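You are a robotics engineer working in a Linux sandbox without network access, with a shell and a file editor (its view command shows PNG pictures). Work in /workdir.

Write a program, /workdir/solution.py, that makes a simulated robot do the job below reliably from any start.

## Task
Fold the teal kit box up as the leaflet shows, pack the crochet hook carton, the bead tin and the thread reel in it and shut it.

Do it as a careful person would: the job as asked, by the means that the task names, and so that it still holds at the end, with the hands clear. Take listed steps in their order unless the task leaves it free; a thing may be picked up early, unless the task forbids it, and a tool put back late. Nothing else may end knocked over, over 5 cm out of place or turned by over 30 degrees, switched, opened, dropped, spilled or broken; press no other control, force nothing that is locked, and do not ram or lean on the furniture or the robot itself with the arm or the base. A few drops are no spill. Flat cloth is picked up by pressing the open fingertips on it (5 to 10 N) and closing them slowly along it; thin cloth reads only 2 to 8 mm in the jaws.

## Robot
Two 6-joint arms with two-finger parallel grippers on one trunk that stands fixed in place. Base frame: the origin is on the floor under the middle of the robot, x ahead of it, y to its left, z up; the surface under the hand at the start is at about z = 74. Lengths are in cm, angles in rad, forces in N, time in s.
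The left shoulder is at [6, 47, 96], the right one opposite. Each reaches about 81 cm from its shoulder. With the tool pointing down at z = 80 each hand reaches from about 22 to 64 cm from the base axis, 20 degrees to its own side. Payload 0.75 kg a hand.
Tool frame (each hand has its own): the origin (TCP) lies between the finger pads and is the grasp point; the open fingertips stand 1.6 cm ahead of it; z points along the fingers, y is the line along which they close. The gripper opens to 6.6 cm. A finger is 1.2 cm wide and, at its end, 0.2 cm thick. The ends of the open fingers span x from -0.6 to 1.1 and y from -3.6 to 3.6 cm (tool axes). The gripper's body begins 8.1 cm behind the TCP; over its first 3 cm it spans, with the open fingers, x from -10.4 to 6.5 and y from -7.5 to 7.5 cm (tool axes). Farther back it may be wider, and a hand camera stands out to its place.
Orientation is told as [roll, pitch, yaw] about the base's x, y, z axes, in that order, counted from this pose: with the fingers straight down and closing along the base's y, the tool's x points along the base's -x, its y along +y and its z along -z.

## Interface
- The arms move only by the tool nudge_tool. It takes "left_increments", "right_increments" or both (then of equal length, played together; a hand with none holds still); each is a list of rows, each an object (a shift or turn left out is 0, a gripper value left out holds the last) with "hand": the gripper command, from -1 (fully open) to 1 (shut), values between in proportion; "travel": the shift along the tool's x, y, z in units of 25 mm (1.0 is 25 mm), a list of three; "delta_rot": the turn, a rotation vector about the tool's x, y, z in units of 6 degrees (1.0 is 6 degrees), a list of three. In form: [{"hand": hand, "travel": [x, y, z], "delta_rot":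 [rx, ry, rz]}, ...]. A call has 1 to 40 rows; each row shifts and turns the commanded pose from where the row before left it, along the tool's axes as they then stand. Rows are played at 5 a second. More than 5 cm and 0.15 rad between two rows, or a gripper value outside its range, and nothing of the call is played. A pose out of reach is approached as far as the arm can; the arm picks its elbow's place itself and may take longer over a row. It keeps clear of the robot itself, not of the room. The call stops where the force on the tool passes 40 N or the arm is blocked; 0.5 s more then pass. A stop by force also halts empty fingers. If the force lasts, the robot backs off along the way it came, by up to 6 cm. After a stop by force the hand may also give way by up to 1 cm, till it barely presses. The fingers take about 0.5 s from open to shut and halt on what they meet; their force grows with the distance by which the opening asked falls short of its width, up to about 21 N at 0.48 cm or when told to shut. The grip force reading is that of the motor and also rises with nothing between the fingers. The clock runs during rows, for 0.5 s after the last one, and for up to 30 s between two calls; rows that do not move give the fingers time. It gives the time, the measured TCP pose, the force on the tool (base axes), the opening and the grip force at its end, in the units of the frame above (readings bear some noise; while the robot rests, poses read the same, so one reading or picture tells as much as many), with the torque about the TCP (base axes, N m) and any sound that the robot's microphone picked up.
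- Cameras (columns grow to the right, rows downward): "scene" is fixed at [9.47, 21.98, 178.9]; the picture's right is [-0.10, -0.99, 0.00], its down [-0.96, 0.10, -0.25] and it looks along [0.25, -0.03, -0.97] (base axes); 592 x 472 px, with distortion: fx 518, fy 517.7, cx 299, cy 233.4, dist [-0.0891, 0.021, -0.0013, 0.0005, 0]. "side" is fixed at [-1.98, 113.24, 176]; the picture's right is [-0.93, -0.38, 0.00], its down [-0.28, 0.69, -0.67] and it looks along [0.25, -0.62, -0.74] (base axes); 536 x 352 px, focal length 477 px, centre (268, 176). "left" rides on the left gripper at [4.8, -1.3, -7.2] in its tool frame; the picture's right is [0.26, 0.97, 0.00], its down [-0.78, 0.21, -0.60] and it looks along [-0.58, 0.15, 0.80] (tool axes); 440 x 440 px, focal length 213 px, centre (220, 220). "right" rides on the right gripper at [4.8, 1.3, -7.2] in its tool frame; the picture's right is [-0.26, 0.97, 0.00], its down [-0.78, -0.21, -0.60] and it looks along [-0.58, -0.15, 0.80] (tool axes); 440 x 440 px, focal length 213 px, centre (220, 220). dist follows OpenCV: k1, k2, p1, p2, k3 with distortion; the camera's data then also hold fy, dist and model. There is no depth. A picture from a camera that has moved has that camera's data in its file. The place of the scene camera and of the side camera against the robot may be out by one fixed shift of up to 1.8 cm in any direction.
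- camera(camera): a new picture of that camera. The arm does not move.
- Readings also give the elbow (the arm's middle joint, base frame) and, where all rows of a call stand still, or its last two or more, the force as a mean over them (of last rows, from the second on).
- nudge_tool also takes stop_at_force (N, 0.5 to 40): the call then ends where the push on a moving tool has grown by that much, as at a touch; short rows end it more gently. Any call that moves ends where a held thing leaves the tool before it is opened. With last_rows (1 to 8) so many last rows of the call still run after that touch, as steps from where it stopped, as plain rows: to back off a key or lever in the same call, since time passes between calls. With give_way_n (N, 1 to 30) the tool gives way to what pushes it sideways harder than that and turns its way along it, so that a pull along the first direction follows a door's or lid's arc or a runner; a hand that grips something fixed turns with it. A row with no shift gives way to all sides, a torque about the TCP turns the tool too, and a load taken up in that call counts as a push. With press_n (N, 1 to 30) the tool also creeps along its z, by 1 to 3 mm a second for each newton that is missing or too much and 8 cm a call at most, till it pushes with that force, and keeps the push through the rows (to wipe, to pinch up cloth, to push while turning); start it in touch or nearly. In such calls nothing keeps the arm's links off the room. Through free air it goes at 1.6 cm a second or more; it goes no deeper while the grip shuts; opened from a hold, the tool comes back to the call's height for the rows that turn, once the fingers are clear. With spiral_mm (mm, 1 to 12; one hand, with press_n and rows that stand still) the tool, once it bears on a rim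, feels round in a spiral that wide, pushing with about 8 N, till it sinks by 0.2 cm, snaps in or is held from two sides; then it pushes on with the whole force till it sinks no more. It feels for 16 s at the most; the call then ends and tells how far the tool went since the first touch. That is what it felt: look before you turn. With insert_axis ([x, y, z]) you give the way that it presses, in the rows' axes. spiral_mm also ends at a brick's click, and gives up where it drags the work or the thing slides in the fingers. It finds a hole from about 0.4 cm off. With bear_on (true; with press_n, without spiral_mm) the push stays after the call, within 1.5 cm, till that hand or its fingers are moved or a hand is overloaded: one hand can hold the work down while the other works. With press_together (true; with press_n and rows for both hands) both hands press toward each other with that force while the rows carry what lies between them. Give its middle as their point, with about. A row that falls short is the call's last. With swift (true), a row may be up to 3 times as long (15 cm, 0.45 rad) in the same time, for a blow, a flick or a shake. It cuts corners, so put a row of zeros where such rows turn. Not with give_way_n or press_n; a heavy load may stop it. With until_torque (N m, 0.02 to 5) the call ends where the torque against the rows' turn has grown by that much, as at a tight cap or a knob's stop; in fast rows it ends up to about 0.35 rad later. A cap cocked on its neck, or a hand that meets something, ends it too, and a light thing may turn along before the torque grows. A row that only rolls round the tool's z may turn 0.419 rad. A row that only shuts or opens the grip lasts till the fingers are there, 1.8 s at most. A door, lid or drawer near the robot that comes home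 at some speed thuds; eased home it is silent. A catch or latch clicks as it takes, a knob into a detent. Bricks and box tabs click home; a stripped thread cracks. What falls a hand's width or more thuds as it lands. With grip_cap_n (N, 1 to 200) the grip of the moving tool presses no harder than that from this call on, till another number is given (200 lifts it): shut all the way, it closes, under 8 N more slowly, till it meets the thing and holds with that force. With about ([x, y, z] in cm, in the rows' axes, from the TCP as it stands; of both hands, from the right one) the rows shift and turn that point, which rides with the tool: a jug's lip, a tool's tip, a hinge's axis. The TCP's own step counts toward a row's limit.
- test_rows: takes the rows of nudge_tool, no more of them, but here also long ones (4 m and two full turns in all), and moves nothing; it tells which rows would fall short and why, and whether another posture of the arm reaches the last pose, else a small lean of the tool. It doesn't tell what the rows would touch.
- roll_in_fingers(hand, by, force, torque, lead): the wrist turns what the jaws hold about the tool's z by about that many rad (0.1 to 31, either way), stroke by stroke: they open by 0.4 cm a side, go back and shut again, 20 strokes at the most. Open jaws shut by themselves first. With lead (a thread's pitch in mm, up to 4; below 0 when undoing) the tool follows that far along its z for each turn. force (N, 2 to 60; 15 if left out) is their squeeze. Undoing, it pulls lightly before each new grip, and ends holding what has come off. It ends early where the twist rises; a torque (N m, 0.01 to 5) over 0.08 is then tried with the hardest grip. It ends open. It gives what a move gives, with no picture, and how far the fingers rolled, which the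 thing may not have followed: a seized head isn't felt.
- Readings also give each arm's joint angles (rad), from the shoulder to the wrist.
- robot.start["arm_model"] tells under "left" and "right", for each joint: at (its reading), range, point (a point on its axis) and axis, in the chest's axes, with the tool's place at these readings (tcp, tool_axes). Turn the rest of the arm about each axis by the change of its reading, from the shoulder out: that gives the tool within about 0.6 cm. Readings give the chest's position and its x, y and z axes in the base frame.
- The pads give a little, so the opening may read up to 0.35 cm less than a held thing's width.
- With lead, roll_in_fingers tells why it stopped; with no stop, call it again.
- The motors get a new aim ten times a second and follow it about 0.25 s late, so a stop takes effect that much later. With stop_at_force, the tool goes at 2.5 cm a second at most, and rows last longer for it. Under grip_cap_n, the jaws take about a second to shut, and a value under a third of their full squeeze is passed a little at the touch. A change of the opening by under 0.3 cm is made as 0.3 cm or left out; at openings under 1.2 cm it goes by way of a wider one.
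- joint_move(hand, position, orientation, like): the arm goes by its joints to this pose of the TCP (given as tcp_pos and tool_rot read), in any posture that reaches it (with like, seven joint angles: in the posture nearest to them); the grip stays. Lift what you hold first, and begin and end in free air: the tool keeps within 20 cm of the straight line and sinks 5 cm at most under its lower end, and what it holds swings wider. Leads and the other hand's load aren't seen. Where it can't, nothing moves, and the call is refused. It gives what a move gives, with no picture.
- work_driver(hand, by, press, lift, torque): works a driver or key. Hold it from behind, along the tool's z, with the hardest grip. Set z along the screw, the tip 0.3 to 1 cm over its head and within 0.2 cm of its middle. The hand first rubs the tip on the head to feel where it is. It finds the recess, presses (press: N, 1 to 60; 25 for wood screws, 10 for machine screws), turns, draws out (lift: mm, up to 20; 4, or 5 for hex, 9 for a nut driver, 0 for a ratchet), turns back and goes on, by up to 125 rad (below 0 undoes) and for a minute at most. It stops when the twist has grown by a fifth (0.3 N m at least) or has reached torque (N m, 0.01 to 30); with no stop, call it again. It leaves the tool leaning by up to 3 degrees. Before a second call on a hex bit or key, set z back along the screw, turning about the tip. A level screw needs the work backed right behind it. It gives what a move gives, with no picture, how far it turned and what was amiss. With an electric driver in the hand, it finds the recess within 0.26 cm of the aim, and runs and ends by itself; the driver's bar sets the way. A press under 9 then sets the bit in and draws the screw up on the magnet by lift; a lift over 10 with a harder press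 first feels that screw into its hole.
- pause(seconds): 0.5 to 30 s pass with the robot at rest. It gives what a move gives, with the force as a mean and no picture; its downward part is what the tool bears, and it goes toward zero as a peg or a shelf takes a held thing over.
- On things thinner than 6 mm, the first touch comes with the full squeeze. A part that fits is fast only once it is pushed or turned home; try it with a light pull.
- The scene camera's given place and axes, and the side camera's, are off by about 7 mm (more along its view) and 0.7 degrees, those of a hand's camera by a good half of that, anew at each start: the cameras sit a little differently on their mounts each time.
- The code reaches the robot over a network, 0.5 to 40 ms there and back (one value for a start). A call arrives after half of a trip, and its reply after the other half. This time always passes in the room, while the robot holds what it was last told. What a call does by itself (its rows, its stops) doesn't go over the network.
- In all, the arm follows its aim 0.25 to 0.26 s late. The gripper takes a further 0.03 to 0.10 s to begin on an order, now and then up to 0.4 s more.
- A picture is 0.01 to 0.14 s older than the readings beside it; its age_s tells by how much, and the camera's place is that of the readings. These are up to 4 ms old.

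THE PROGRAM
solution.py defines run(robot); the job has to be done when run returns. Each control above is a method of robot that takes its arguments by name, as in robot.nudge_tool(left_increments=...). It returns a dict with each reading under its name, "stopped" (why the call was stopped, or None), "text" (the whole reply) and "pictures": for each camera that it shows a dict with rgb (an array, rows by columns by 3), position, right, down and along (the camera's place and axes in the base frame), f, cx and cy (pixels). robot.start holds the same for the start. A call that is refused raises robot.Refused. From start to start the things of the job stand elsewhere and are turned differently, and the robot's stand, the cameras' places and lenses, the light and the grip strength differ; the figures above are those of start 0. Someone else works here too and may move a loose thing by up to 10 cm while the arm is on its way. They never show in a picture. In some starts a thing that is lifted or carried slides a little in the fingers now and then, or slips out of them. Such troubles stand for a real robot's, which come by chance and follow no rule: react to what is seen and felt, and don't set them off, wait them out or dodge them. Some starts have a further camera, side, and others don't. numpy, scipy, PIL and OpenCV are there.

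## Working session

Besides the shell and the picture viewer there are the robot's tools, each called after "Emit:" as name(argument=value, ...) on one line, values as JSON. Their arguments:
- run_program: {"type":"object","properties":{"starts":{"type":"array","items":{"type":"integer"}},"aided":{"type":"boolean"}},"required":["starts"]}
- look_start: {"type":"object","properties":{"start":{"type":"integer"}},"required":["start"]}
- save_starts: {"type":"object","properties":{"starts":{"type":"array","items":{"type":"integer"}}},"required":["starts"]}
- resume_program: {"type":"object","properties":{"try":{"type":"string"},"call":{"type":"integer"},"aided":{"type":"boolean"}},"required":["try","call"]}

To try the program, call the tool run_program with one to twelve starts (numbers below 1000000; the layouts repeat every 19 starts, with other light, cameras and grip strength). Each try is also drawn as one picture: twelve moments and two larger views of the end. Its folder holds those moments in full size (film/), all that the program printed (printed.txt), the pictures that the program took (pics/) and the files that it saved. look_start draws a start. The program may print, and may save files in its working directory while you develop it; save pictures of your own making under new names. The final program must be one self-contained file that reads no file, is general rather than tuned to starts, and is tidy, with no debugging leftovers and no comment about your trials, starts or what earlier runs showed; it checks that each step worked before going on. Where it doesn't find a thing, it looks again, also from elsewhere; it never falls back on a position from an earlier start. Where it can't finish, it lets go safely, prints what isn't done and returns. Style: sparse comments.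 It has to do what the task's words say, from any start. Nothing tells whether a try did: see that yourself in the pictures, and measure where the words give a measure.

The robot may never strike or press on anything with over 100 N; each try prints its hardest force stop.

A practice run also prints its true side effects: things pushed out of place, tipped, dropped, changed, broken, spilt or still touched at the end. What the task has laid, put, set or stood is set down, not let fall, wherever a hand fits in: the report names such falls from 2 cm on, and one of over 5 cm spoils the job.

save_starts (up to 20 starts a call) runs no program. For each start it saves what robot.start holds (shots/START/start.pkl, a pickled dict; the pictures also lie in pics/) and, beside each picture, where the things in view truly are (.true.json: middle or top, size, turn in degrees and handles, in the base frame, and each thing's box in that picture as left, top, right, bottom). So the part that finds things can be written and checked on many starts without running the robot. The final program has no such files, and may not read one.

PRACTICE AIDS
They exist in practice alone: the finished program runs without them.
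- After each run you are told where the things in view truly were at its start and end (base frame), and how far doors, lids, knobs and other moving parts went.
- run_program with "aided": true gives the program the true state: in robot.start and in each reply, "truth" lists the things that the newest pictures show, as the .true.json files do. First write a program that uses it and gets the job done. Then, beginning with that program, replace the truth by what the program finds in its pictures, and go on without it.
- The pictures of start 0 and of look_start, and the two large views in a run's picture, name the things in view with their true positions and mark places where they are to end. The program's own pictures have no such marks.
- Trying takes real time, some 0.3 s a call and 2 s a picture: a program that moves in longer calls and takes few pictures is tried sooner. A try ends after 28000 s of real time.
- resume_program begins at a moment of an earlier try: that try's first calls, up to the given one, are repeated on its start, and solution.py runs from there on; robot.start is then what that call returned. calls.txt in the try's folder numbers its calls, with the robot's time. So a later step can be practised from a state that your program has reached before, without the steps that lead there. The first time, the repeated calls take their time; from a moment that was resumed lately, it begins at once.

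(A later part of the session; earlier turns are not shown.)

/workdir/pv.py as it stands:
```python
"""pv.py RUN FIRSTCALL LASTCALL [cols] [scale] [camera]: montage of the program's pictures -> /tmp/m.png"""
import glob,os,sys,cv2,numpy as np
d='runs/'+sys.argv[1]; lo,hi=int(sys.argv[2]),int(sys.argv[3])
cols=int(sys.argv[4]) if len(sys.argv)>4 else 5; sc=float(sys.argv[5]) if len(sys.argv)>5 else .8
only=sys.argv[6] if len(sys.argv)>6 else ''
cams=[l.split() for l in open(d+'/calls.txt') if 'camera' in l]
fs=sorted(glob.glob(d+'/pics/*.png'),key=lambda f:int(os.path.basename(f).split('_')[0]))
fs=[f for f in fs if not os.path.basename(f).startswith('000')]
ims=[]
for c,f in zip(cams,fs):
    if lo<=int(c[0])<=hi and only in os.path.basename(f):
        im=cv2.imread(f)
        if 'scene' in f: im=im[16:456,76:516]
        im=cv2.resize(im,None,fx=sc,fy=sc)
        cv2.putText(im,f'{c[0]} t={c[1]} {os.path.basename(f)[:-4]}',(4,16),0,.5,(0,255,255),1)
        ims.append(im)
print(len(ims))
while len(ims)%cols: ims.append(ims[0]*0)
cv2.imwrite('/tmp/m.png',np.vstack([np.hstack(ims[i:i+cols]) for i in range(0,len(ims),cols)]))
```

View /tmp/m.png

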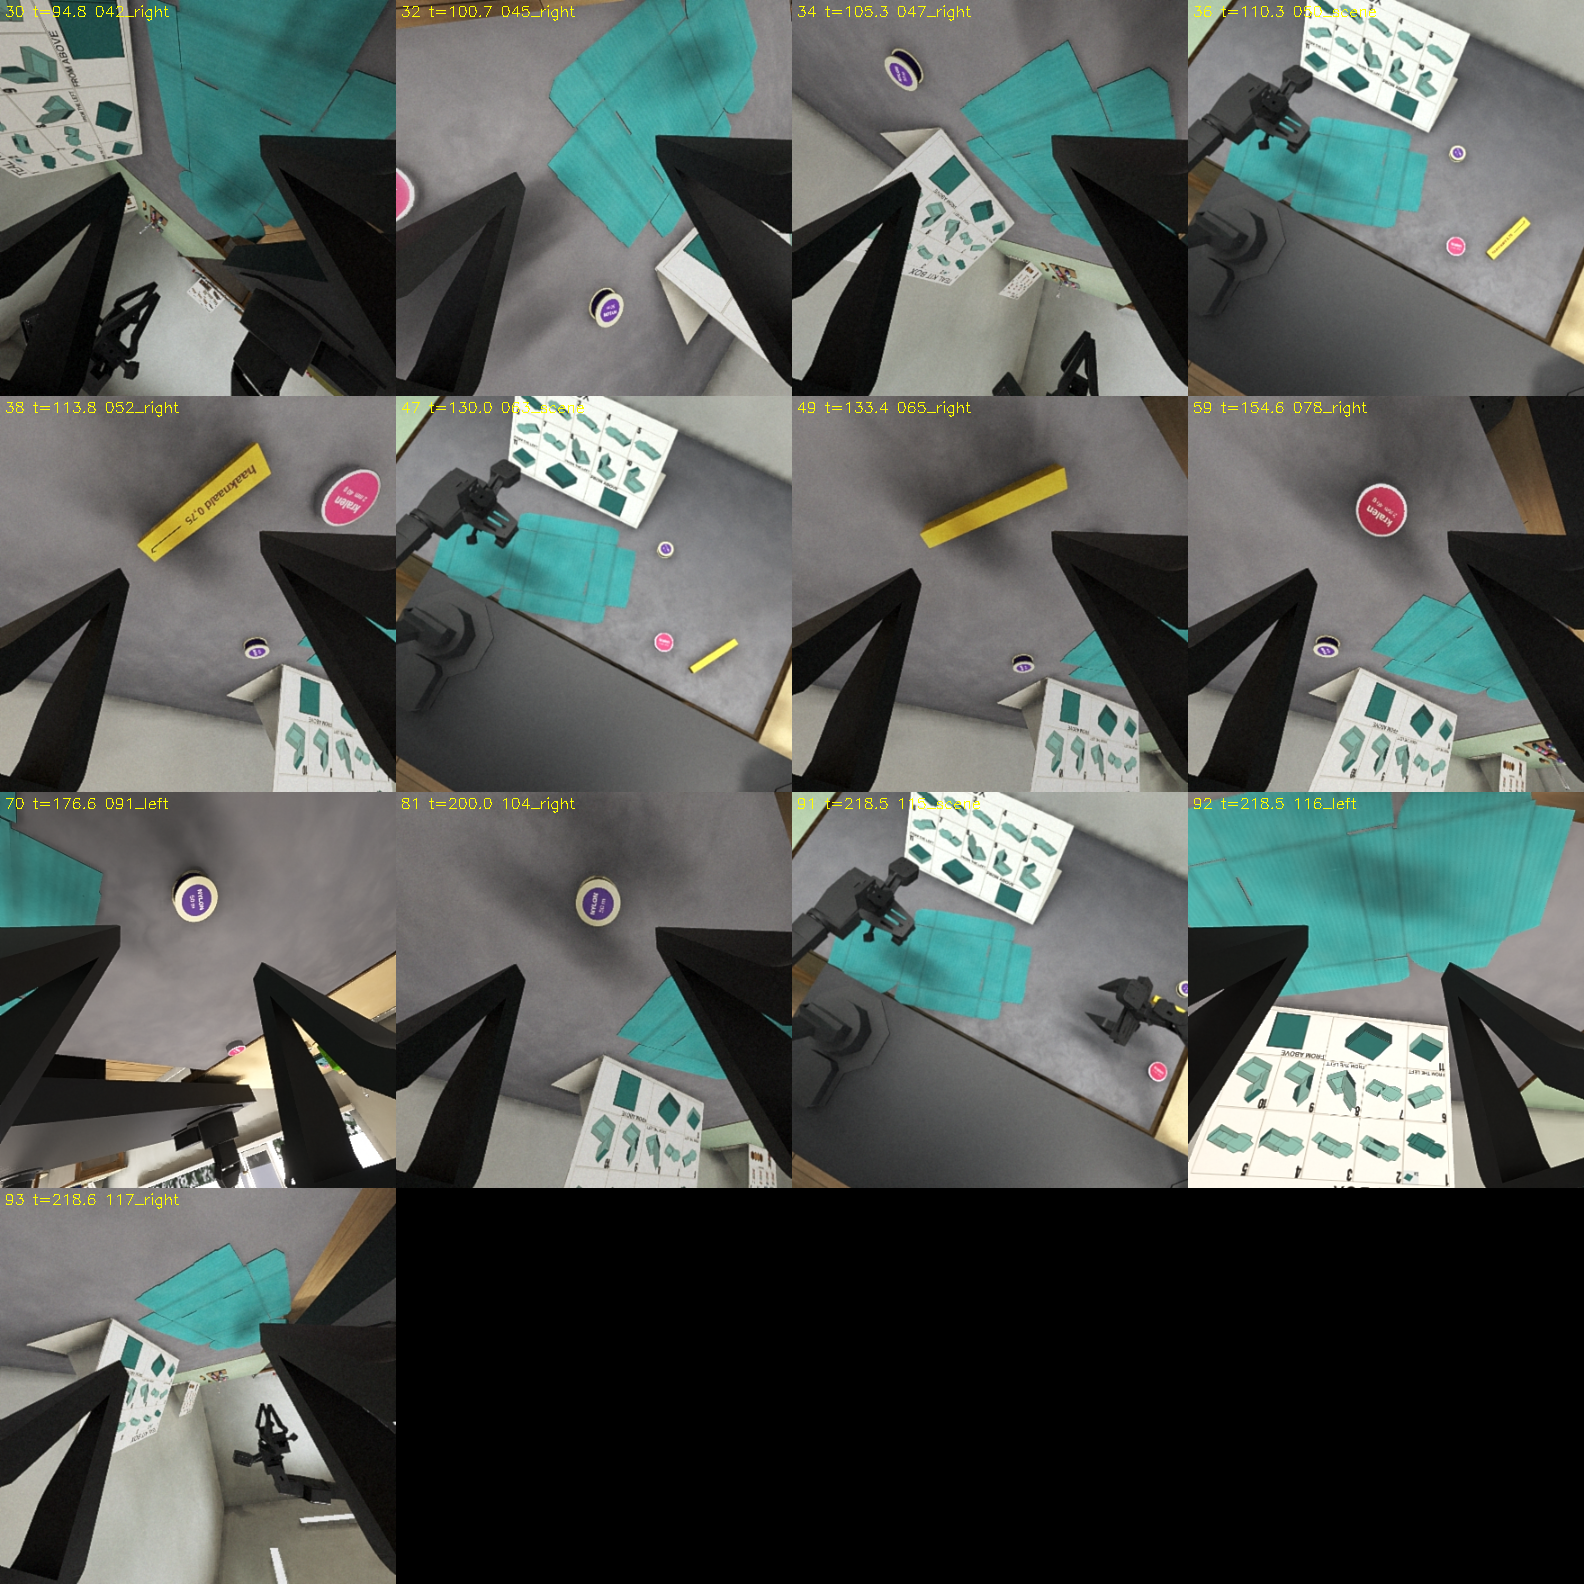

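```bash
cd /workdir && cat src/h_job.py
```

```text
# ---------------------------------------------------------------- the job

PACKED = {'carton': (0, 3.5), 'tin': (-3.8, -2), 'reel': (3.8, -2.2)}


class Job(Folder):
    def make_room(self):
        self.clear_way(FOLDING_PLACE)

    def fold_sides(self):
        box = self.box
        if max(box['near side'], box['far side']) < 10 and (box['x'] > 42.5 or self.crease('near side').pitch > 10):
            self.watch()
            self.drag_blank(FOLDING_PLACE + (2, 0))
        for name in sorted(('near side', 'far side'), reverse=box.point(-8.6, 1)[0] > 30):
            self.fold_flap(name, 86, FOLDING_PLACE)

    def crease_inner_wall(self):
        self.fold_flap('inner', 20.5, FOLDING_PLACE)

    def make_room_in_front(self):
        self.clear_way(PACKING_PLACE)

    def fold_wings(self):
        self.slide_box(PACKING_PLACE, 1)
        self.fold_flap('far wing', 89.5, PACKING_PLACE, 1.4)
        # farther out, so that the press on the near wing falls on the table and the hand clears the robot
        place = PACKING_PLACE + (2.6, 0)
        self.slide_box(place, 1)
        self.fold_flap('near wing', 89.5, place, 1.4)

    def fold_lid_flap(self):
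        # no farther than need be: its spring holds the lid shut
        self.fold_flap('flap', 72, PACKING_PLACE, 2.6)

    def place_of(self, name):
        return Spot(self.box.point(*PACKED[name])[:2], self.box['yaw'])

    def is_packed(self, name):
        """Whether a thing was set down in its place, clear of where the flap and the wings come down."""
        spot, place = self.things[name], self.place_of(name)
        off = np.abs((spot.xy - place.xy) @ about(UP, place.heading)[:2, :2])
        if name not in self.set_down:
            return False
        if name == 'carton':
            return (off < (.7, 1.3)).all() and abs(sin(spot.heading - place.heading)) < .18
        return (off < 1.2).all()

    def put_in(self, name):
        if self.reach('right', self.things[name].xy) > 61 and self.grip('right', name, self.place_of(name))[0] < -1.5:
            spot = self.spot_at_hand(name, WORKING_ROOM[1:2], self.others(name))
            if spot:
                self.carry('right', name, spot)
        self.carry('right', name, self.place_of(name), in_box=True)

    def pack(self):
        failed = []
        for _ in range(8):
            self.hands.stow('left')
            self.box.jostle(.5, 1.5)
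            self.inspect('right', 0, 0)
            if np.linalg.norm(self.box.point(0, 0)[:2] - PACKING_PLACE) > 4 or abs(self.box['yaw']) > 12:
                self.slide_box(PACKING_PLACE, 2)
                continue
            unseen = set(PACKED) - self.note_things(self.hands.picture('right'), PACKED, .2)
            if all(map(self.is_packed, PACKED)):
                for name in unseen:
                    self.look_closely('right', name)
            loose = [name for name in PACKED if not self.is_packed(name)]
            if not loose:
                return
            name = min(loose, key=lambda name: failed.count(name) // 2)
            try:
                self.put_in(name)
            except Setback:
                failed.append(name)
                self.let_go()
        raise Setback('the things are not all in the box')

    STEPS = (('find the blank', Bench.calibrate), ('make room', make_room), ('fold the sides', fold_sides),
             ('crease the inner wall', crease_inner_wall), ('make room in front', make_room_in_front),
             ('fold the front ears', Folder.fold_front_ears), ('lock the front wall', Folder.fold_front),
             ('fold the back ears', Folder.fold_back_ears), ('fold the wings', fold_wings), ('fold the flap', fold_lid_flap),
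             ('raise the back wall', Folder.crease_back), ('pack the things', pack), ('shut the lid', Folder.shut))

    def let_go(self):
        """Opens both hands where they are and lifts them clear."""
        hands = self.hands
        hands.pressing.clear()
        for hand in SHOULDER:
            try:
                here = hands.pose(hand)._replace(gap=min(OPEN, hands.gap(hand) + 1.5))
                hands.move(hand, here, here, raised(hand, here, 10), cap=200)
            except (Setback, hands.robot.Refused):
                hands.resync(hand)

    def attempt(self, step):
        for tries_left in range(4, -1, -1):
            try:
                return step(self)
            except (Setback, self.hands.robot.Refused) as trouble:
                if not tries_left:
                    raise Failure(trouble)
                self.let_go()

    def work(self):
        for n, (_, step) in enumerate(self.STEPS):
            try:
                self.attempt(step)
            except Failure as trouble:
                print(f'Stopped, as {trouble}. Not done: {", ".join(name for name, _ in self.STEPS[n:])}.')
                self.let_go()
                break
        try:
            self.stow_both()
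        except (Setback, self.hands.robot.Refused) as trouble:
            print(f'The hands are not stowed: {trouble}.')


def run(robot):
    Job(robot).work()
```

View /workdir/runs/087_start146/film.png

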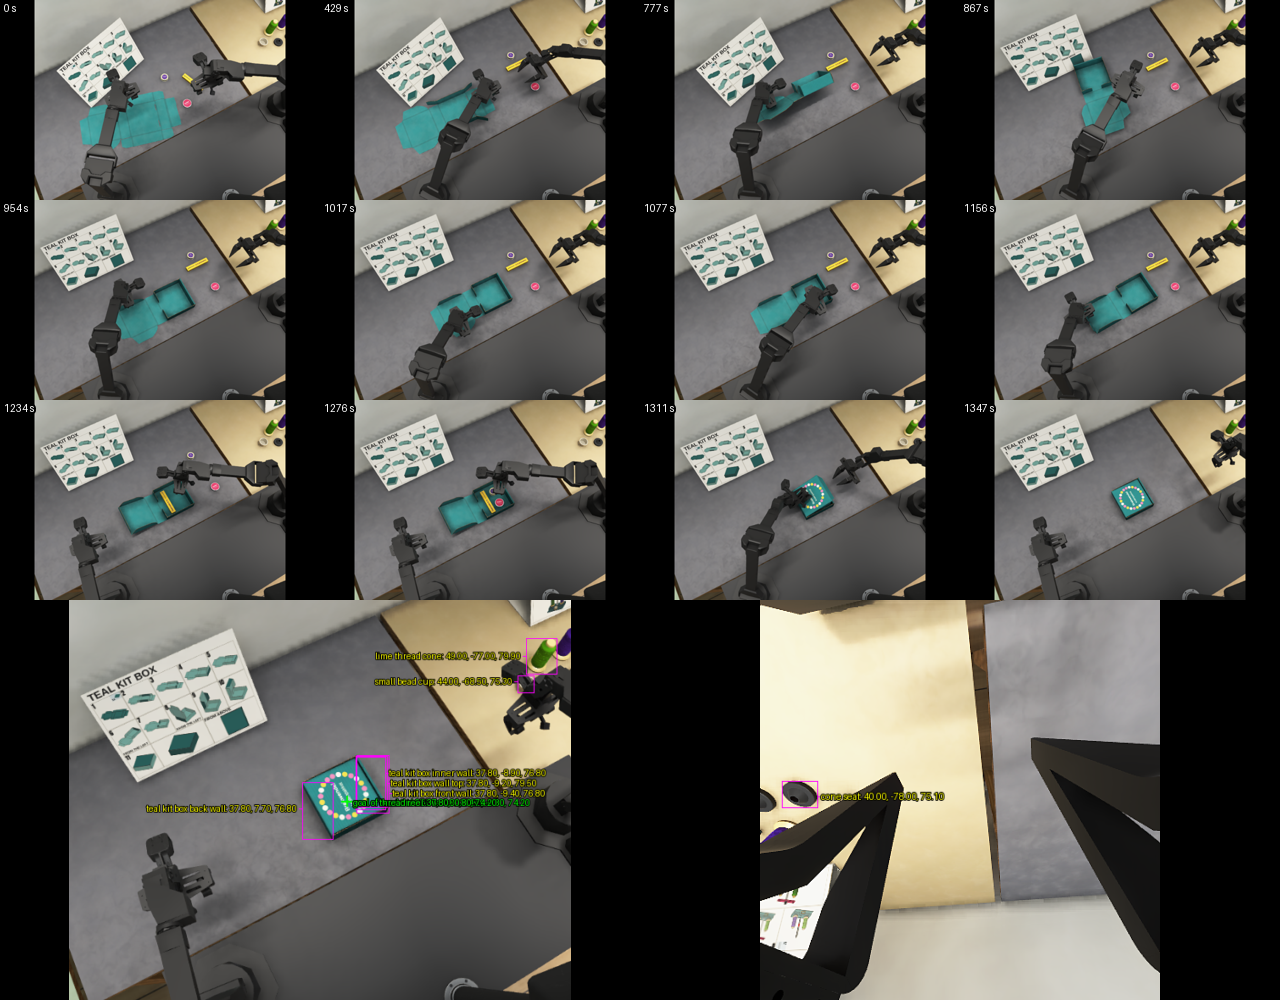

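```bash
cd /workdir && for d in runs/08[5-7]_*; do cmp -s $d/solution.py solution.py && s=same || s=diff; echo "$d $s $(wc -l < $d/calls.txt) $(tail -1 $d/calls.txt)"; done; grep -n "def carry" -A75 src/f_*.py | head -170
```

```text
runs/086_start267 same 632 632 1102.8 s nudge_tool
runs/086_start273 same 590 590 998.1 s nudge_tool
runs/086_start281 same 655 655 1097.8 s nudge_tool
runs/086_start288 same 606 606 1013.7 s nudge_tool
runs/086_start294 same 675 675 1130.6 s nudge_tool
runs/086_start308 same 607 607 1042.4 s nudge_tool
runs/086_start313 same 682 682 1171.3 s nudge_tool
runs/086_start326 same 590 590 1007.0 s nudge_tool
runs/086_start332 same 620 620 1072.0 s nudge_tool
runs/086_start337 same 562 562 978.6 s nudge_tool
runs/087_start133 same 598 598 1054.5 s nudge_tool
runs/087_start135 same 657 657 1136.7 s nudge_tool
runs/087_start138 same 624 624 1074.4 s nudge_tool
runs/087_start139 same 606 606 1021.9 s nudge_tool
runs/087_start141 same 604 604 1043.5 s nudge_tool
runs/087_start143 same 585 585 1002.3 s nudge_tool
runs/087_start144 same 661 661 1131.5 s nudge_tool
runs/087_start145 same 632 632 1059.8 s nudge_tool
runs/087_start146 same 796 796 1347.4 s nudge_tool
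runs/087_start149 same 612 612 1053.5 s nudge_tool
runs/087_start150 same 637 637 1130.4 s nudge_tool
runs/087_start151 same 717 717 1181.1 s nudge_tool
245:    def carry(self, hand, name, there, in_box=False):
246-        """Takes a thing where it is seen to be and sets it down at a spot."""
247-        hands, width = self.hands, KINDS[name].width
248-        self.set_down.discard(name)
249-        hands.stow('left' if hand == 'right' else 'right')
250-        self.look_closely(hand, name)
251-        here = self.things[name]
252-        score, taking, setting = self.grip(hand, name, there)
253-        if score < -5:
254-            raise Setback(f'the {hand} hand cannot take the {name}')
255-        over = 7.6 if self.box['near side'] > 20 and (in_box or here.xy[1] > self.box['y'] - 15) else 3.5
256-        grasp = tip_at(vec(*here.xy, TABLE + .55), taking, min(OPEN, width + 2))
257-        hands.travel(hand, shifted(grasp, 3 * UP))
258-        hands.move(hand, grasp, step=1)
259-        hands.move(hand, grasp._replace(gap=0), cap=12)
260-        grasp, gripped = grasp._replace(gap=None), hands.gap(hand)
261-        put = tip_at(vec(*there.xy, hands.tip(hand)[2] + CARD * in_box - .1), setting)
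262-        lifted, above, load = shifted(grasp, over * UP), shifted(put, over * UP), underside(name, here, grasp)
263-
264-        def held():
265-            return hands.gap(hand) > gripped - .6 and any(abs(gripped - across + .1) < .45 for across in (width, THICKNESS))
266-
267-        def bring():
268-            if not hands.move(hand, lifted, *swing_load(hand, lifted, above, load, over), turn=7, tries=1):
269-                return False
270-            if not held() or in_box and self.box_has_moved():
271-                return False
272-            low = shifted(put, 2.5 * UP)
273-            return hands.move(hand, low, low, tries=1) and hands.pose(hand).p[2] < low.p[2] + 1.5
274-
275-        arrived = held() and bring()
276-        if arrived and held():
277-            hands.trim(hand)
278-            hands.move(hand, put, step=.8)
279-            self.things[name] = there
280-        elif held():
281-            high = raised(hand, hands.aim[hand], over + 2)
282-            hands.move(hand, high, *swing_load(hand, high, lifted, load, over), grasp, step=1.5)
283-        delivered = arrived and held()
284-        end = hands.aim[hand]._replace(gap=min(OPEN, max(hands.gap(hand), width) + 1))
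285-        hands.move(hand, end, cap=200)
286-        hands.move(hand, shifted(end, max(0, TABLE + 9 - end.p[2]) * UP), step=1.5)
287-        if not delivered:
288-            raise Setback(f'the {name} was not brought to its place')
289-        self.set_down.add(name)
290-
291-    def free_spot(self, name, areas, others, cost, berth=2.5):
292-        """The cheapest spot on the table that is clear of the areas and a berth from the other things, or None."""
293-        plan, radius = Plan(), KINDS[name].width / 2
294-        distances, options = plan.distances(areas), []
295-        for xy in Plan((34, -28), (59, 0), 1).xy.reshape(-1, 2):
296-            for heading in (0, 90) if name == 'carton' else (0,):
297-                points = spine(name, Spot(xy, heading))
298-                if (points - radius > (31, -31.1)).all() and (points[:, 0] < np.where(points[:, 1] < -14, 58.5, 52)).all():
299-                    clear = distances[tuple(plan.cells(points).T)].min() - radius
300-                    apart = min([room(points, *other) - radius for other in others], default=9)
301-                    if clear > .5 and apart > berth:
302-                        options.append((cost(xy) + 30 * max(1.5 - clear, 3.5 - apart, 0), Spot(xy, heading)))
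303-        return min(options, key=lambda option: option[0])[1] if options else None
304-
305-    def spot_at_hand(self, name, areas, others, berth=2.5):
306-        def cost(xy):
307-            return np.linalg.norm(xy - self.things[name].xy) + 5 * max(self.reach('right', xy) - 57, 0)
308-
309-        return self.free_spot(name, areas, others, cost, berth)
310-
311-    def clear_way(self, goal):
312-        """Sets aside what lies where the box is to slide, where the hands are to work, or too far for the right hand."""
313-        box, plan = self.box, Plan()
314-        poses = glide(box, goal)
315-        areas = footprints(box, poses) + WORKING_ROOM
316-        if box['near side'] < 10:
317-            areas += footprints(box, [(centre, poses[0][1]) for centre, _ in poses])
318-        distances, wanted = plan.distances(areas), {}
319-
320-        def claims(name):
```

```bash
cd /workdir && awk '$2>690 && $2<830' runs/087_start146/calls.txt | awk '{printf "%s %s %s | ", $1,$2,substr($4,1,3)} END{print ""}'; lo=$(awk '$2>700{print $1; exit}' runs/087_start146/calls.txt); hi=$(awk '$2>880{print $1; exit}' runs/087_start146/calls.txt); echo $lo $hi; python3 pv.py 087_start146 $lo $hi 7 0.52
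```

```text
379 691.3 nud | 380 691.3 cam | 381 691.4 cam | 382 694.0 nud | 383 700.8 nud | 384 702.7 nud | 385 702.7 cam | 386 702.8 cam | 387 705.5 nud | 388 712.3 nud | 389 714.3 nud | 390 714.3 cam | 391 714.4 cam | 392 716.9 nud | 393 720.0 nud | 394 722.4 nud | 395 723.3 nud | 396 724.2 nud | 397 726.2 nud | 398 728.3 nud | 399 728.4 cam | 400 728.4 cam | 401 728.5 cam | 402 728.9 cam | 403 729.0 cam | 404 729.0 cam | 405 732.5 nud | 406 734.6 nud | 407 735.4 nud | 408 736.1 nud | 409 736.8 nud | 410 737.7 nud | 411 738.6 nud | 412 742.1 nud | 413 745.5 nud | 414 745.5 cam | 415 745.5 cam | 416 745.6 cam | 417 747.7 nud | 418 750.4 nud | 419 751.1 nud | 420 751.9 nud | 421 752.8 nud | 422 755.8 nud | 423 759.1 nud | 424 759.1 cam | 425 759.2 cam | 426 759.2 cam | 427 762.4 nud | 428 762.4 cam | 429 762.5 cam | 430 762.5 cam | 431 765.9 nud | 432 768.2 nud | 433 769.5 nud | 434 772.4 nud | 435 773.7 nud | 436 777.3 nud | 437 777.3 cam | 438 777.4 cam | 439 777.4 cam | 440 782.7 nud | 441 782.8 cam | 442 782.8 cam | 443 782.8 cam | 444 789.9 nud | 445 789.9 cam | 446 790.0 cam | 447 790.0 cam | 448 800.2 nud | 449 800.2 cam | 450 800.3 cam | 451 800.3 cam | 452 807.1 nud | 453 811.4 nud | 454 811.4 cam | 455 811.5 cam | 456 815.1 nud | 457 815.1 cam | 458 815.2 cam | 459 815.2 cam | 460 821.4 nud | 461 821.4 cam | 462 821.5 cam | 463 821.5 cam | 
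383 490
53
```

View /tmp/m.png

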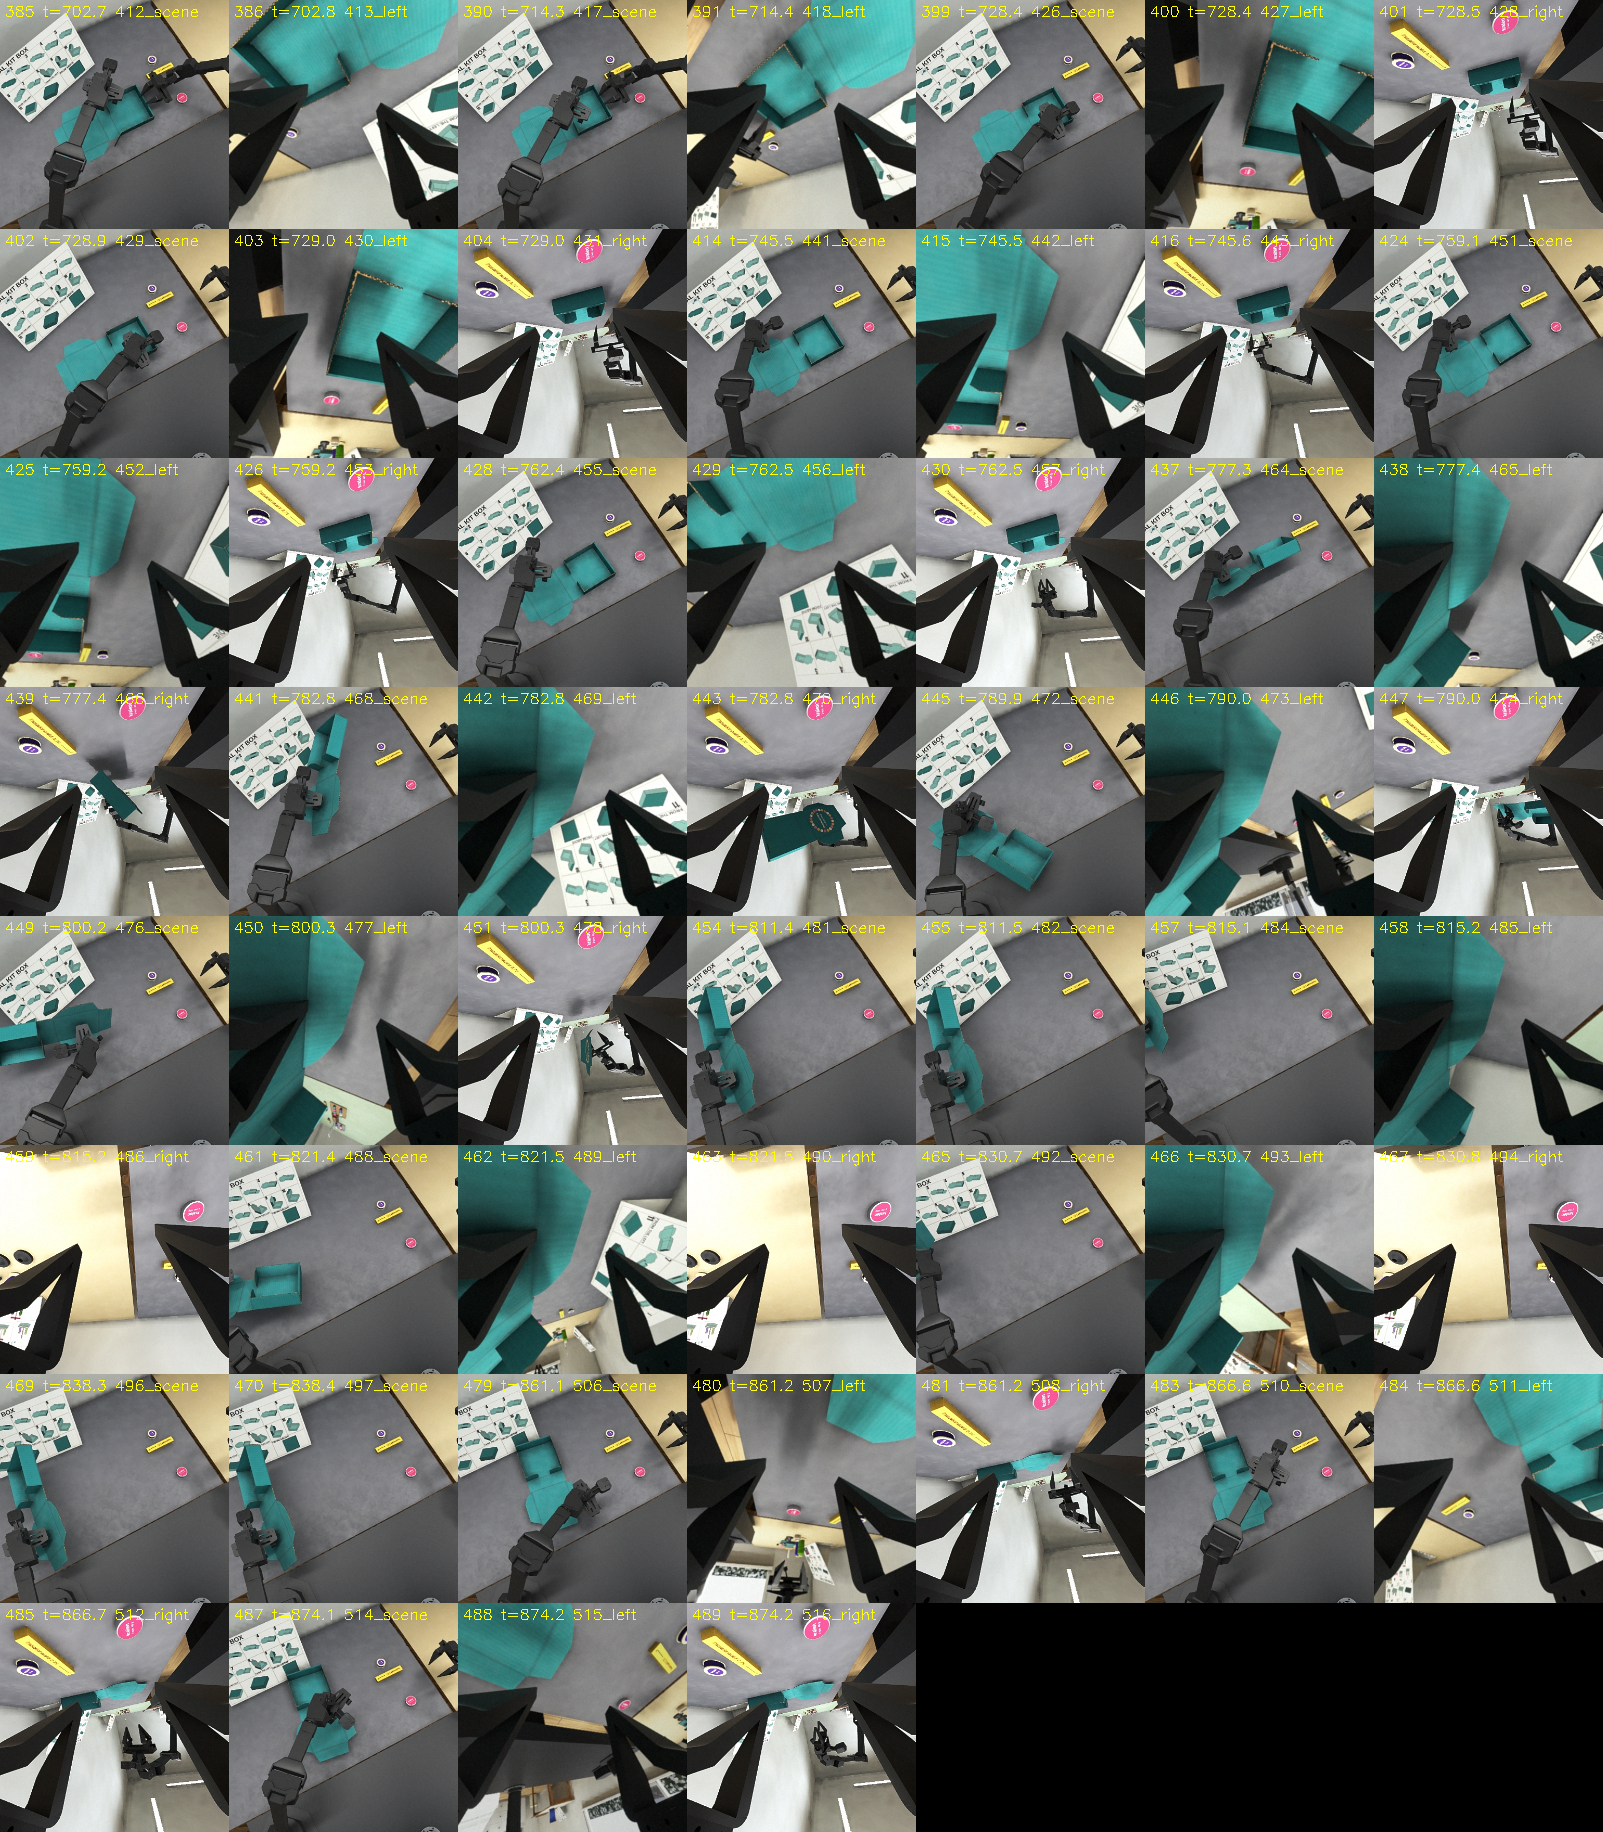

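```bash
cd /workdir && sed -n 1,244p src/f_*.py
```

```text
# ---------------------------------------------------------------- finding and moving things on the bench

FOLDING_PLACE, PACKING_PLACE = vec(39.5, 19), vec(38.5, -1.5)
WORKING_ROOM = [PACKING_PLACE + np.array([(u0, v0), (u1, v0), (u1, 20), (u0, 20)])
                for u0, u1, v0 in ((-9, 9, -20), (-20, 12, -9), (0, 12.5, -13.5), (1.5, 7.5, -32))]
END = {-1: 'near', 1: 'far'}


def glide(box, goal):
    """The box's centre and turn along a slide that ends square at the goal."""
    start = vec(box['x'], box['y'])
    return [(vec(*start + (goal - start) * k, TABLE), about(UP, box['yaw'] * (1 - k))) for k in np.linspace(0, 1, 7)]


def footprints(box, poses):
    """For each panel, its corners over the table in all of the box's poses."""
    return [np.vstack([points @ R.T + centre for centre, R in poses])[:, :2] for points in box.corners()]


def survey_poses(hand, box, seed, count=7):
    """Poses that show the blank from many sides, the most upright one first."""
    random, poses = np.random.RandomState(seed), []
    for _ in range(6000):
        tip = vec(*random.uniform((30, box['y'] - 24, TABLE + 9), (46, box['y'] + 22, TABLE + 16)))
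        pose = tip_at(tip, leaning(hand, tip, *random.uniform((0, -170, -110), (50, 170, 110))), OPEN)
        sight = unit(box.point(0, 0) - pose.p - pose.R @ vec(4.8, 0, -7.2))
        in_view = sight @ pose.R @ vec(-.5, 0, .87) > .87 and sight[2] < -.5
        if in_view and 28 < (pose.p - 9 * pose.R[:, 2])[0] < 45 and margin(hand, [pose]) > .8:
            poses.append(pose)
            if len(poses) == 80:
                break
    if len(poses) < count:
        raise Failure(f'the {hand} hand cannot get a view of the blank')
    joints = np.array([inverse(hand, pose.p, pose.R) for pose in poses]) * (2, 2, 2, 1, 1.5, .5)
    chosen = [int(np.argmin([pose.R[2, 2] + .1 * abs(q[5]) for pose, q in zip(poses, joints)]))]
    while len(chosen) < count:
        chosen.append(int(np.linalg.norm(joints[:, None] - joints[chosen], axis=2).min(1).argmax()))
    return [poses[k] for k in chosen]


def viewpoints(hand, spot, distance):
    for lean, spin, bearing in ((5, 0, 0), (20, 70, -40), (20, -70, 40), (25, 0, 0), (35, 60, 20), (35, -60, -20), (45, 0, 0),
                                (25, 0, 60)):
        R = leaning(hand, spot, lean, spin, bearing)
        pose = tip_at(spot - distance * R[:, 2], R, OPEN)
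        if margin(hand, [pose]) > 0 and pose.p[0] > 21.5:
            yield pose


class Bench:
    """Keeps track of the box and the things, and moves them about."""

    def __init__(self, robot):
        self.box = Tracker()
        self.hands = Hands(robot, self.box)
        self.things, self.set_down, self.surveys = {}, set(), 0
        for hand in SHOULDER:
            data, pose = robot.start['pictures'][hand], self.hands.read(hand)
            axes = np.array([data['right'], data['down'], data['along']])
            self.box.mounts[hand] = pose.R.T @ (data['position'] - pose.p), axes @ pose.R

    def stow_both(self):
        for hand in SHOULDER:
            self.hands.stow(hand)

    def find_blank(self):
        """Searches for the flat blank with the scene camera and, failing that, with each hand's."""
        box, hands = self.box, self.hands
        self.stow_both()
        scene = picture = hands.picture('scene')
        for hand in (None, *SHOULDER):
            box.restart(FOLDING_PLACE)
            if hand:
                hands.travel(hand, next(viewpoints(hand, box.point(0, 0), 28)), height=16)
                picture = hands.picture(hand)
                hands.stow(hand)
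            box.search(picture, range(-80, 81, 4))
            if box.observe(picture) and (picture is scene or box.observe(scene)):
                return
        raise Setback('the flat blank cannot be seen')

    def calibrate(self):
        """Finds the flat blank and learns from many views of it how each arm and camera errs."""
        box, hands = self.box, self.hands
        self.find_blank()
        self.surveys += 1
        for hand in SHOULDER:
            pictures = []
            for pose in survey_poses(hand, box, self.surveys):
                hands.travel(hand, pose, height=14)
                pictures.append(hands.picture(hand))
            hands.stow(hand)
            box.fit_fingertips(hand, pictures)
            fingers = np.uint8(np.median([picture.known for picture in pictures], 0) < .5)
            hands.clear[hand] = np.float32(1 - fingers)
            for picture in pictures:
                picture.known *= hands.clear[hand]
            if sum(box.observe(picture) for picture in pictures) < len(pictures) - 1:
                raise Setback('the views of the blank do not agree')
        for camera in ('scene', *SHOULDER):
            box.settle(camera)

    def watch(self, y=None):
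        """Posts the right hand in front of the box, clear of the left, for its camera to look on."""
        point = vec(38, (self.box['y'] if y is None else y) - 35, TABLE + 16)
        poses = [tip_at(point, about(UP, 90) @ frame(vec(sin(lean), 0, -cos(lean)), vec(0, 1, 0)), OPEN) for lean in (50, 40, 30)]
        self.hands.park('right', next((pose for pose in poses if margin('right', [pose]) > 0), poses[-1]))

    def look(self, *hands, guesses=()):
        """Measures the box with the scene camera and these hands' cameras, from where they are.

        Each guess gives angles and spreads for some folds; the one that fits best holds.
        """
        box, pictures = self.box, [self.hands.picture(camera) for camera in ('scene', *hands)]
        for picture in pictures:
            picture.hide([(vec(*xy, TABLE + 1), KINDS[name].width / 2 + .5)
                          for name, spot in self.things.items() for xy in spine(name, spot)], *box.eye(picture))
        for doubtful in (False, True):
            fits = []
            for guess in guesses or [{}]:
                box.guess(guess)
                trial = deepcopy(box)
                if doubtful:
                    trial.doubt()
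                if trial.observe(*pictures):
                    fits.append(trial)
            if fits:
                best = min(fits, key=lambda fit: fit.cost)
                box.state, box.P = best.state, best.P
                return True
        return False

    def inspect(self, hand, u, v, *others, folds=(), guesses=()):
        """Measures the box from over (u, v) till the folds are known; looks for it afresh if it has moved."""
        box = self.box
        for _ in range(2):
            for pose in list(viewpoints(hand, box.point(u, v, 2), max(18, box.height() + 3)))[:3]:
                self.hands.travel(hand, pose)
                if self.look(hand, *others, guesses=guesses) and all(box.spread(name) < 4.5 for name in folds):
                    return
            self.stow_both()
            box.search(self.hands.picture('scene'), range(-40, 41, 4))
            self.look(guesses=guesses)
        raise Setback('the box does not look as it should')

    def check(self, hands, u, v, *folds, guesses=()):
        """Measures the box after it was handled, and moves the first of the hands for that only if need be."""
        self.box.jostle()
        seen = self.look(*hands, guesses=guesses)
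        if not seen or any(self.box.spread(name) > 4 for name in folds):
            self.inspect(hands[0], u, v, *hands[1:], folds=folds, guesses=() if seen else guesses)

    def let_up(self, hand, by=8):
        touch = self.hands.aim[hand]._replace(force=np.zeros(3))
        self.hands.move(hand, touch, shifted(touch, by * UP))

    def drag_blank(self, goal):
        """Draws the flat blank to a place under both fingertips."""
        box, hands = self.box, self.hands
        point = box.point(-1, 4, CARD)
        touch = tip_at(point, leaning('left', point, 12), OPEN)
        pressing = touch._replace(force=-14 * UP)
        hands.travel('left', shifted(touch, 1.2 * UP))
        hands.move('left', touch, pressing, shifted(pressing, vec(*goal, TABLE) - box.point(0, 0)), step=1)
        self.let_up('left')
        box.guess({'x': (goal[0], 3), 'y': (goal[1], 3), 'yaw': (box['yaw'], 6)})
        self.check(('left', 'right'), 0, 0)

    def slide_box(self, goal, within=.8):
        """Takes the box by a standing side, slides it to a place and squares it."""
        box, hands = self.box, self.hands
        end = -1 if box['near side'] > 60 else 1
        for _ in range(4):
            if np.linalg.norm((box['x'], box['y']) - goal) < within and abs(box['yaw']) < 3 * within:
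                return
            self.watch(min(box['y'], goal[1]))

            def way(pitch):
                return [Crease('left', centre + R @ vec(8.6 * end, 4, 0), R @ vec(end, 0, 0), pitch, sign).middle((0, 3.5), 0)
                        for centre, R in glide(box, goal)]

            sign = Crease('left', box.point(8.6 * end, 4), box.direction(end, 0)).sign
            path = way(next((pitch for pitch in (0, 10, 20) if margin('left', way(pitch)) > 0), 30))
            pinch = shifted(path[0], box.direction(4.4 * end * cos(box[END[end] + ' side']), 0, -.2))
            hands.travel('left', shifted(pinch, 3.7 * UP)._replace(gap=4))
            hands.move('left', pinch)
            hands.move('left', pinch._replace(gap=0))
            hands.move('left', *path, step=1.5, turn=3.5)
            free = path[-1]._replace(gap=OPEN)
            hands.move('left', free, free, free, shifted(free, 6 * UP))
            box.guess({'x': (goal[0], 1.5), 'y': (goal[1], 1.5), 'yaw': (0, 5)})
            box.loosen(END[end] + ' side', 3)
            self.check(('left', 'right'), 0, 3)
        raise Setback('the box does not slide to its place')

    def note_things(self, picture, names=KINDS, misfit=.3):
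        """Takes down where a picture shows the things. Returns the names of those it shows."""
        shown = set()
        for name in names:
            before = self.things[name].xy if name in self.things else PACKING_PLACE
            seen = [(m + np.linalg.norm(spot.xy - before) / 150, spot)
                    for m, spot in sightings(name, picture, self.box.eye(picture)) if m < misfit]
            if seen:
                self.things[name] = min(seen, key=lambda sighting: sighting[0])[1]
                shown.add(name)
        return shown

    def find_things(self, names=KINDS):
        """Looks over the table, from more places if need be, till all the things named are seen."""
        self.stow_both()
        missing = set(names) - self.note_things(self.hands.picture('scene'), names, .35)
        for hand, x, y in (('right', 42, -12), ('right', 50, -24), ('right', 34, -26), ('right', 38, 2), ('left', 46, 8)):
            for pose in list(viewpoints(hand, vec(x, y, TABLE), 24))[:bool(missing)]:
                self.hands.stow('left' if hand == 'right' else 'right')
                self.hands.travel(hand, pose, height=16)
                missing -= self.note_things(self.hands.picture(hand), missing)
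        if missing:
            raise Setback(f'the {" and the ".join(missing)} cannot be seen')

    def look_closely(self, hand, name):
        # less strictly at last, for a thing that leans on another
        for misfit in (.2, .2, .45):
            for pose in list(viewpoints(hand, vec(*self.things[name].xy, TABLE + 1), 12))[:3]:
                before = self.things[name].xy
                self.hands.travel(hand, pose)
                if self.note_things(self.hands.picture(hand), [name], misfit):
                    if np.linalg.norm(self.things[name].xy - before) < 4:
                        return
                    break
            else:
                self.find_things([name])
        raise Setback(f'the {name} cannot be seen from close by')

    def others(self, name):
        return [(other, spot) for other, spot in self.things.items() if other != name]

    def grip(self, hand, name, there):
        return grips(hand, name, self.things[name], there, Relief(self.box, self.others(name)))

    def box_has_moved(self):
        seen = deepcopy(self.box)
        seen.search(self.hands.picture('scene'), range(-20, 21, 4))
        return np.linalg.norm(seen.point(0, 0) - self.box.point(0, 0)) > 2
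```

```bash
cd /workdir && python3 - <<'E'
import cv2,numpy as np
d='runs/087_start146/pics/'
ims=[cv2.resize(cv2.imread(d+f),None,fx=1.2,fy=1.2) for f in ('452_left.png','465_left.png','469_left.png')]
ims2=[]
for f,(x,y) in (('464_scene.png',(200,200)),('472_scene.png',(200,300)),('466_right.png',(220,210))):
    im=cv2.imread(d+f); ims2.append(cv2.resize(im[y-110:y+110,x-110:x+110],(528,528),interpolation=cv2.INTER_CUBIC))
g=lambda a:(255*(a/255.)**.6).astype(np.uint8)
cv2.imwrite('/tmp/m.png',g(np.vstack([np.hstack(ims),np.hstack(ims2)])))
E
cat mk.py; ls; ls src; wc -l src/*
```

```text
#!/usr/bin/env python3
"""./mk.py final | ./mk.py [last=K] [resume=RUN first=K] [extra=file.py]"""
import sys,glob,pickle
src=''.join(open(f).read().rstrip('\n')+'\n\n\n' for f in sorted(glob.glob('/workdir/src/[a-z]_*.py'))).rstrip('\n')+'\n'
if sys.argv[1:]!=['final']:
    o=dict(a.split('=') for a in sys.argv[1:]); extra=open(o.pop('extra')).read() if 'extra' in o else ''
    o={k:int(v) if v.isdigit() and k!='resume' else v for k,v in o.items()}
    src+=open('/workdir/dev.py').read().replace('#OPTS','DEV.update(%r)'%o)+extra
    if 'resume' in o: print('resume at',[(f.split('/')[-2],pickle.load(open(f,'rb')).get(o['first'],[None])[0]) for f in sorted(glob.glob('/workdir/runs/%s/marks.pkl'%o['resume']))])
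compile(src,'solution.py','exec'); open('/workdir/solution.py','w').write(src); print(src.count('\n'),'lines')
__pycache__
core.py
data.py
dev.py
dry.py
ed.py
fl.py
fv.sh
jumps.py
mk.py
mk.sh
mock.py
montage.py
old
pics
pm.py
prim.py
pv.py
rect.py
reg.py
replay_cal.py
rl.py
runs
shots
sm.py
solution.py
src
start0
t_a.py
t_b.py
t_c.py
t_cal1.py
t_cal2.py
t_cl.py
t_cw.py
t_d.py
t_d2.py
t_e.py
t_ed.py
t_f.py
t_fit1.py
t_fp.py
t_fpv.py
t_g.py
t_glare.py
t_h.py
t_sw.py
t_tin.py
t_tip.py
t_top.py
t_x.py
t_y.py
te.py
ti.py
top.py
tr.py
v
vis.py
x_body.py
x_drop.py
x_fall.py
x_jam.py
x_push.py
x_tuck.py
xlib.py
a_geom.py
b_model.py
c_track.py
d_items.py
e_hands.py
f_bench.py
g_fold.py
h_job.py
  164 src/a_geom.py
  189 src/b_model.py
  254 src/c_track.py
  107 src/d_items.py
  216 src/e_hands.py
  355 src/f_bench.py
  462 src/g_fold.py
  121 src/h_job.py
 1868 total
```

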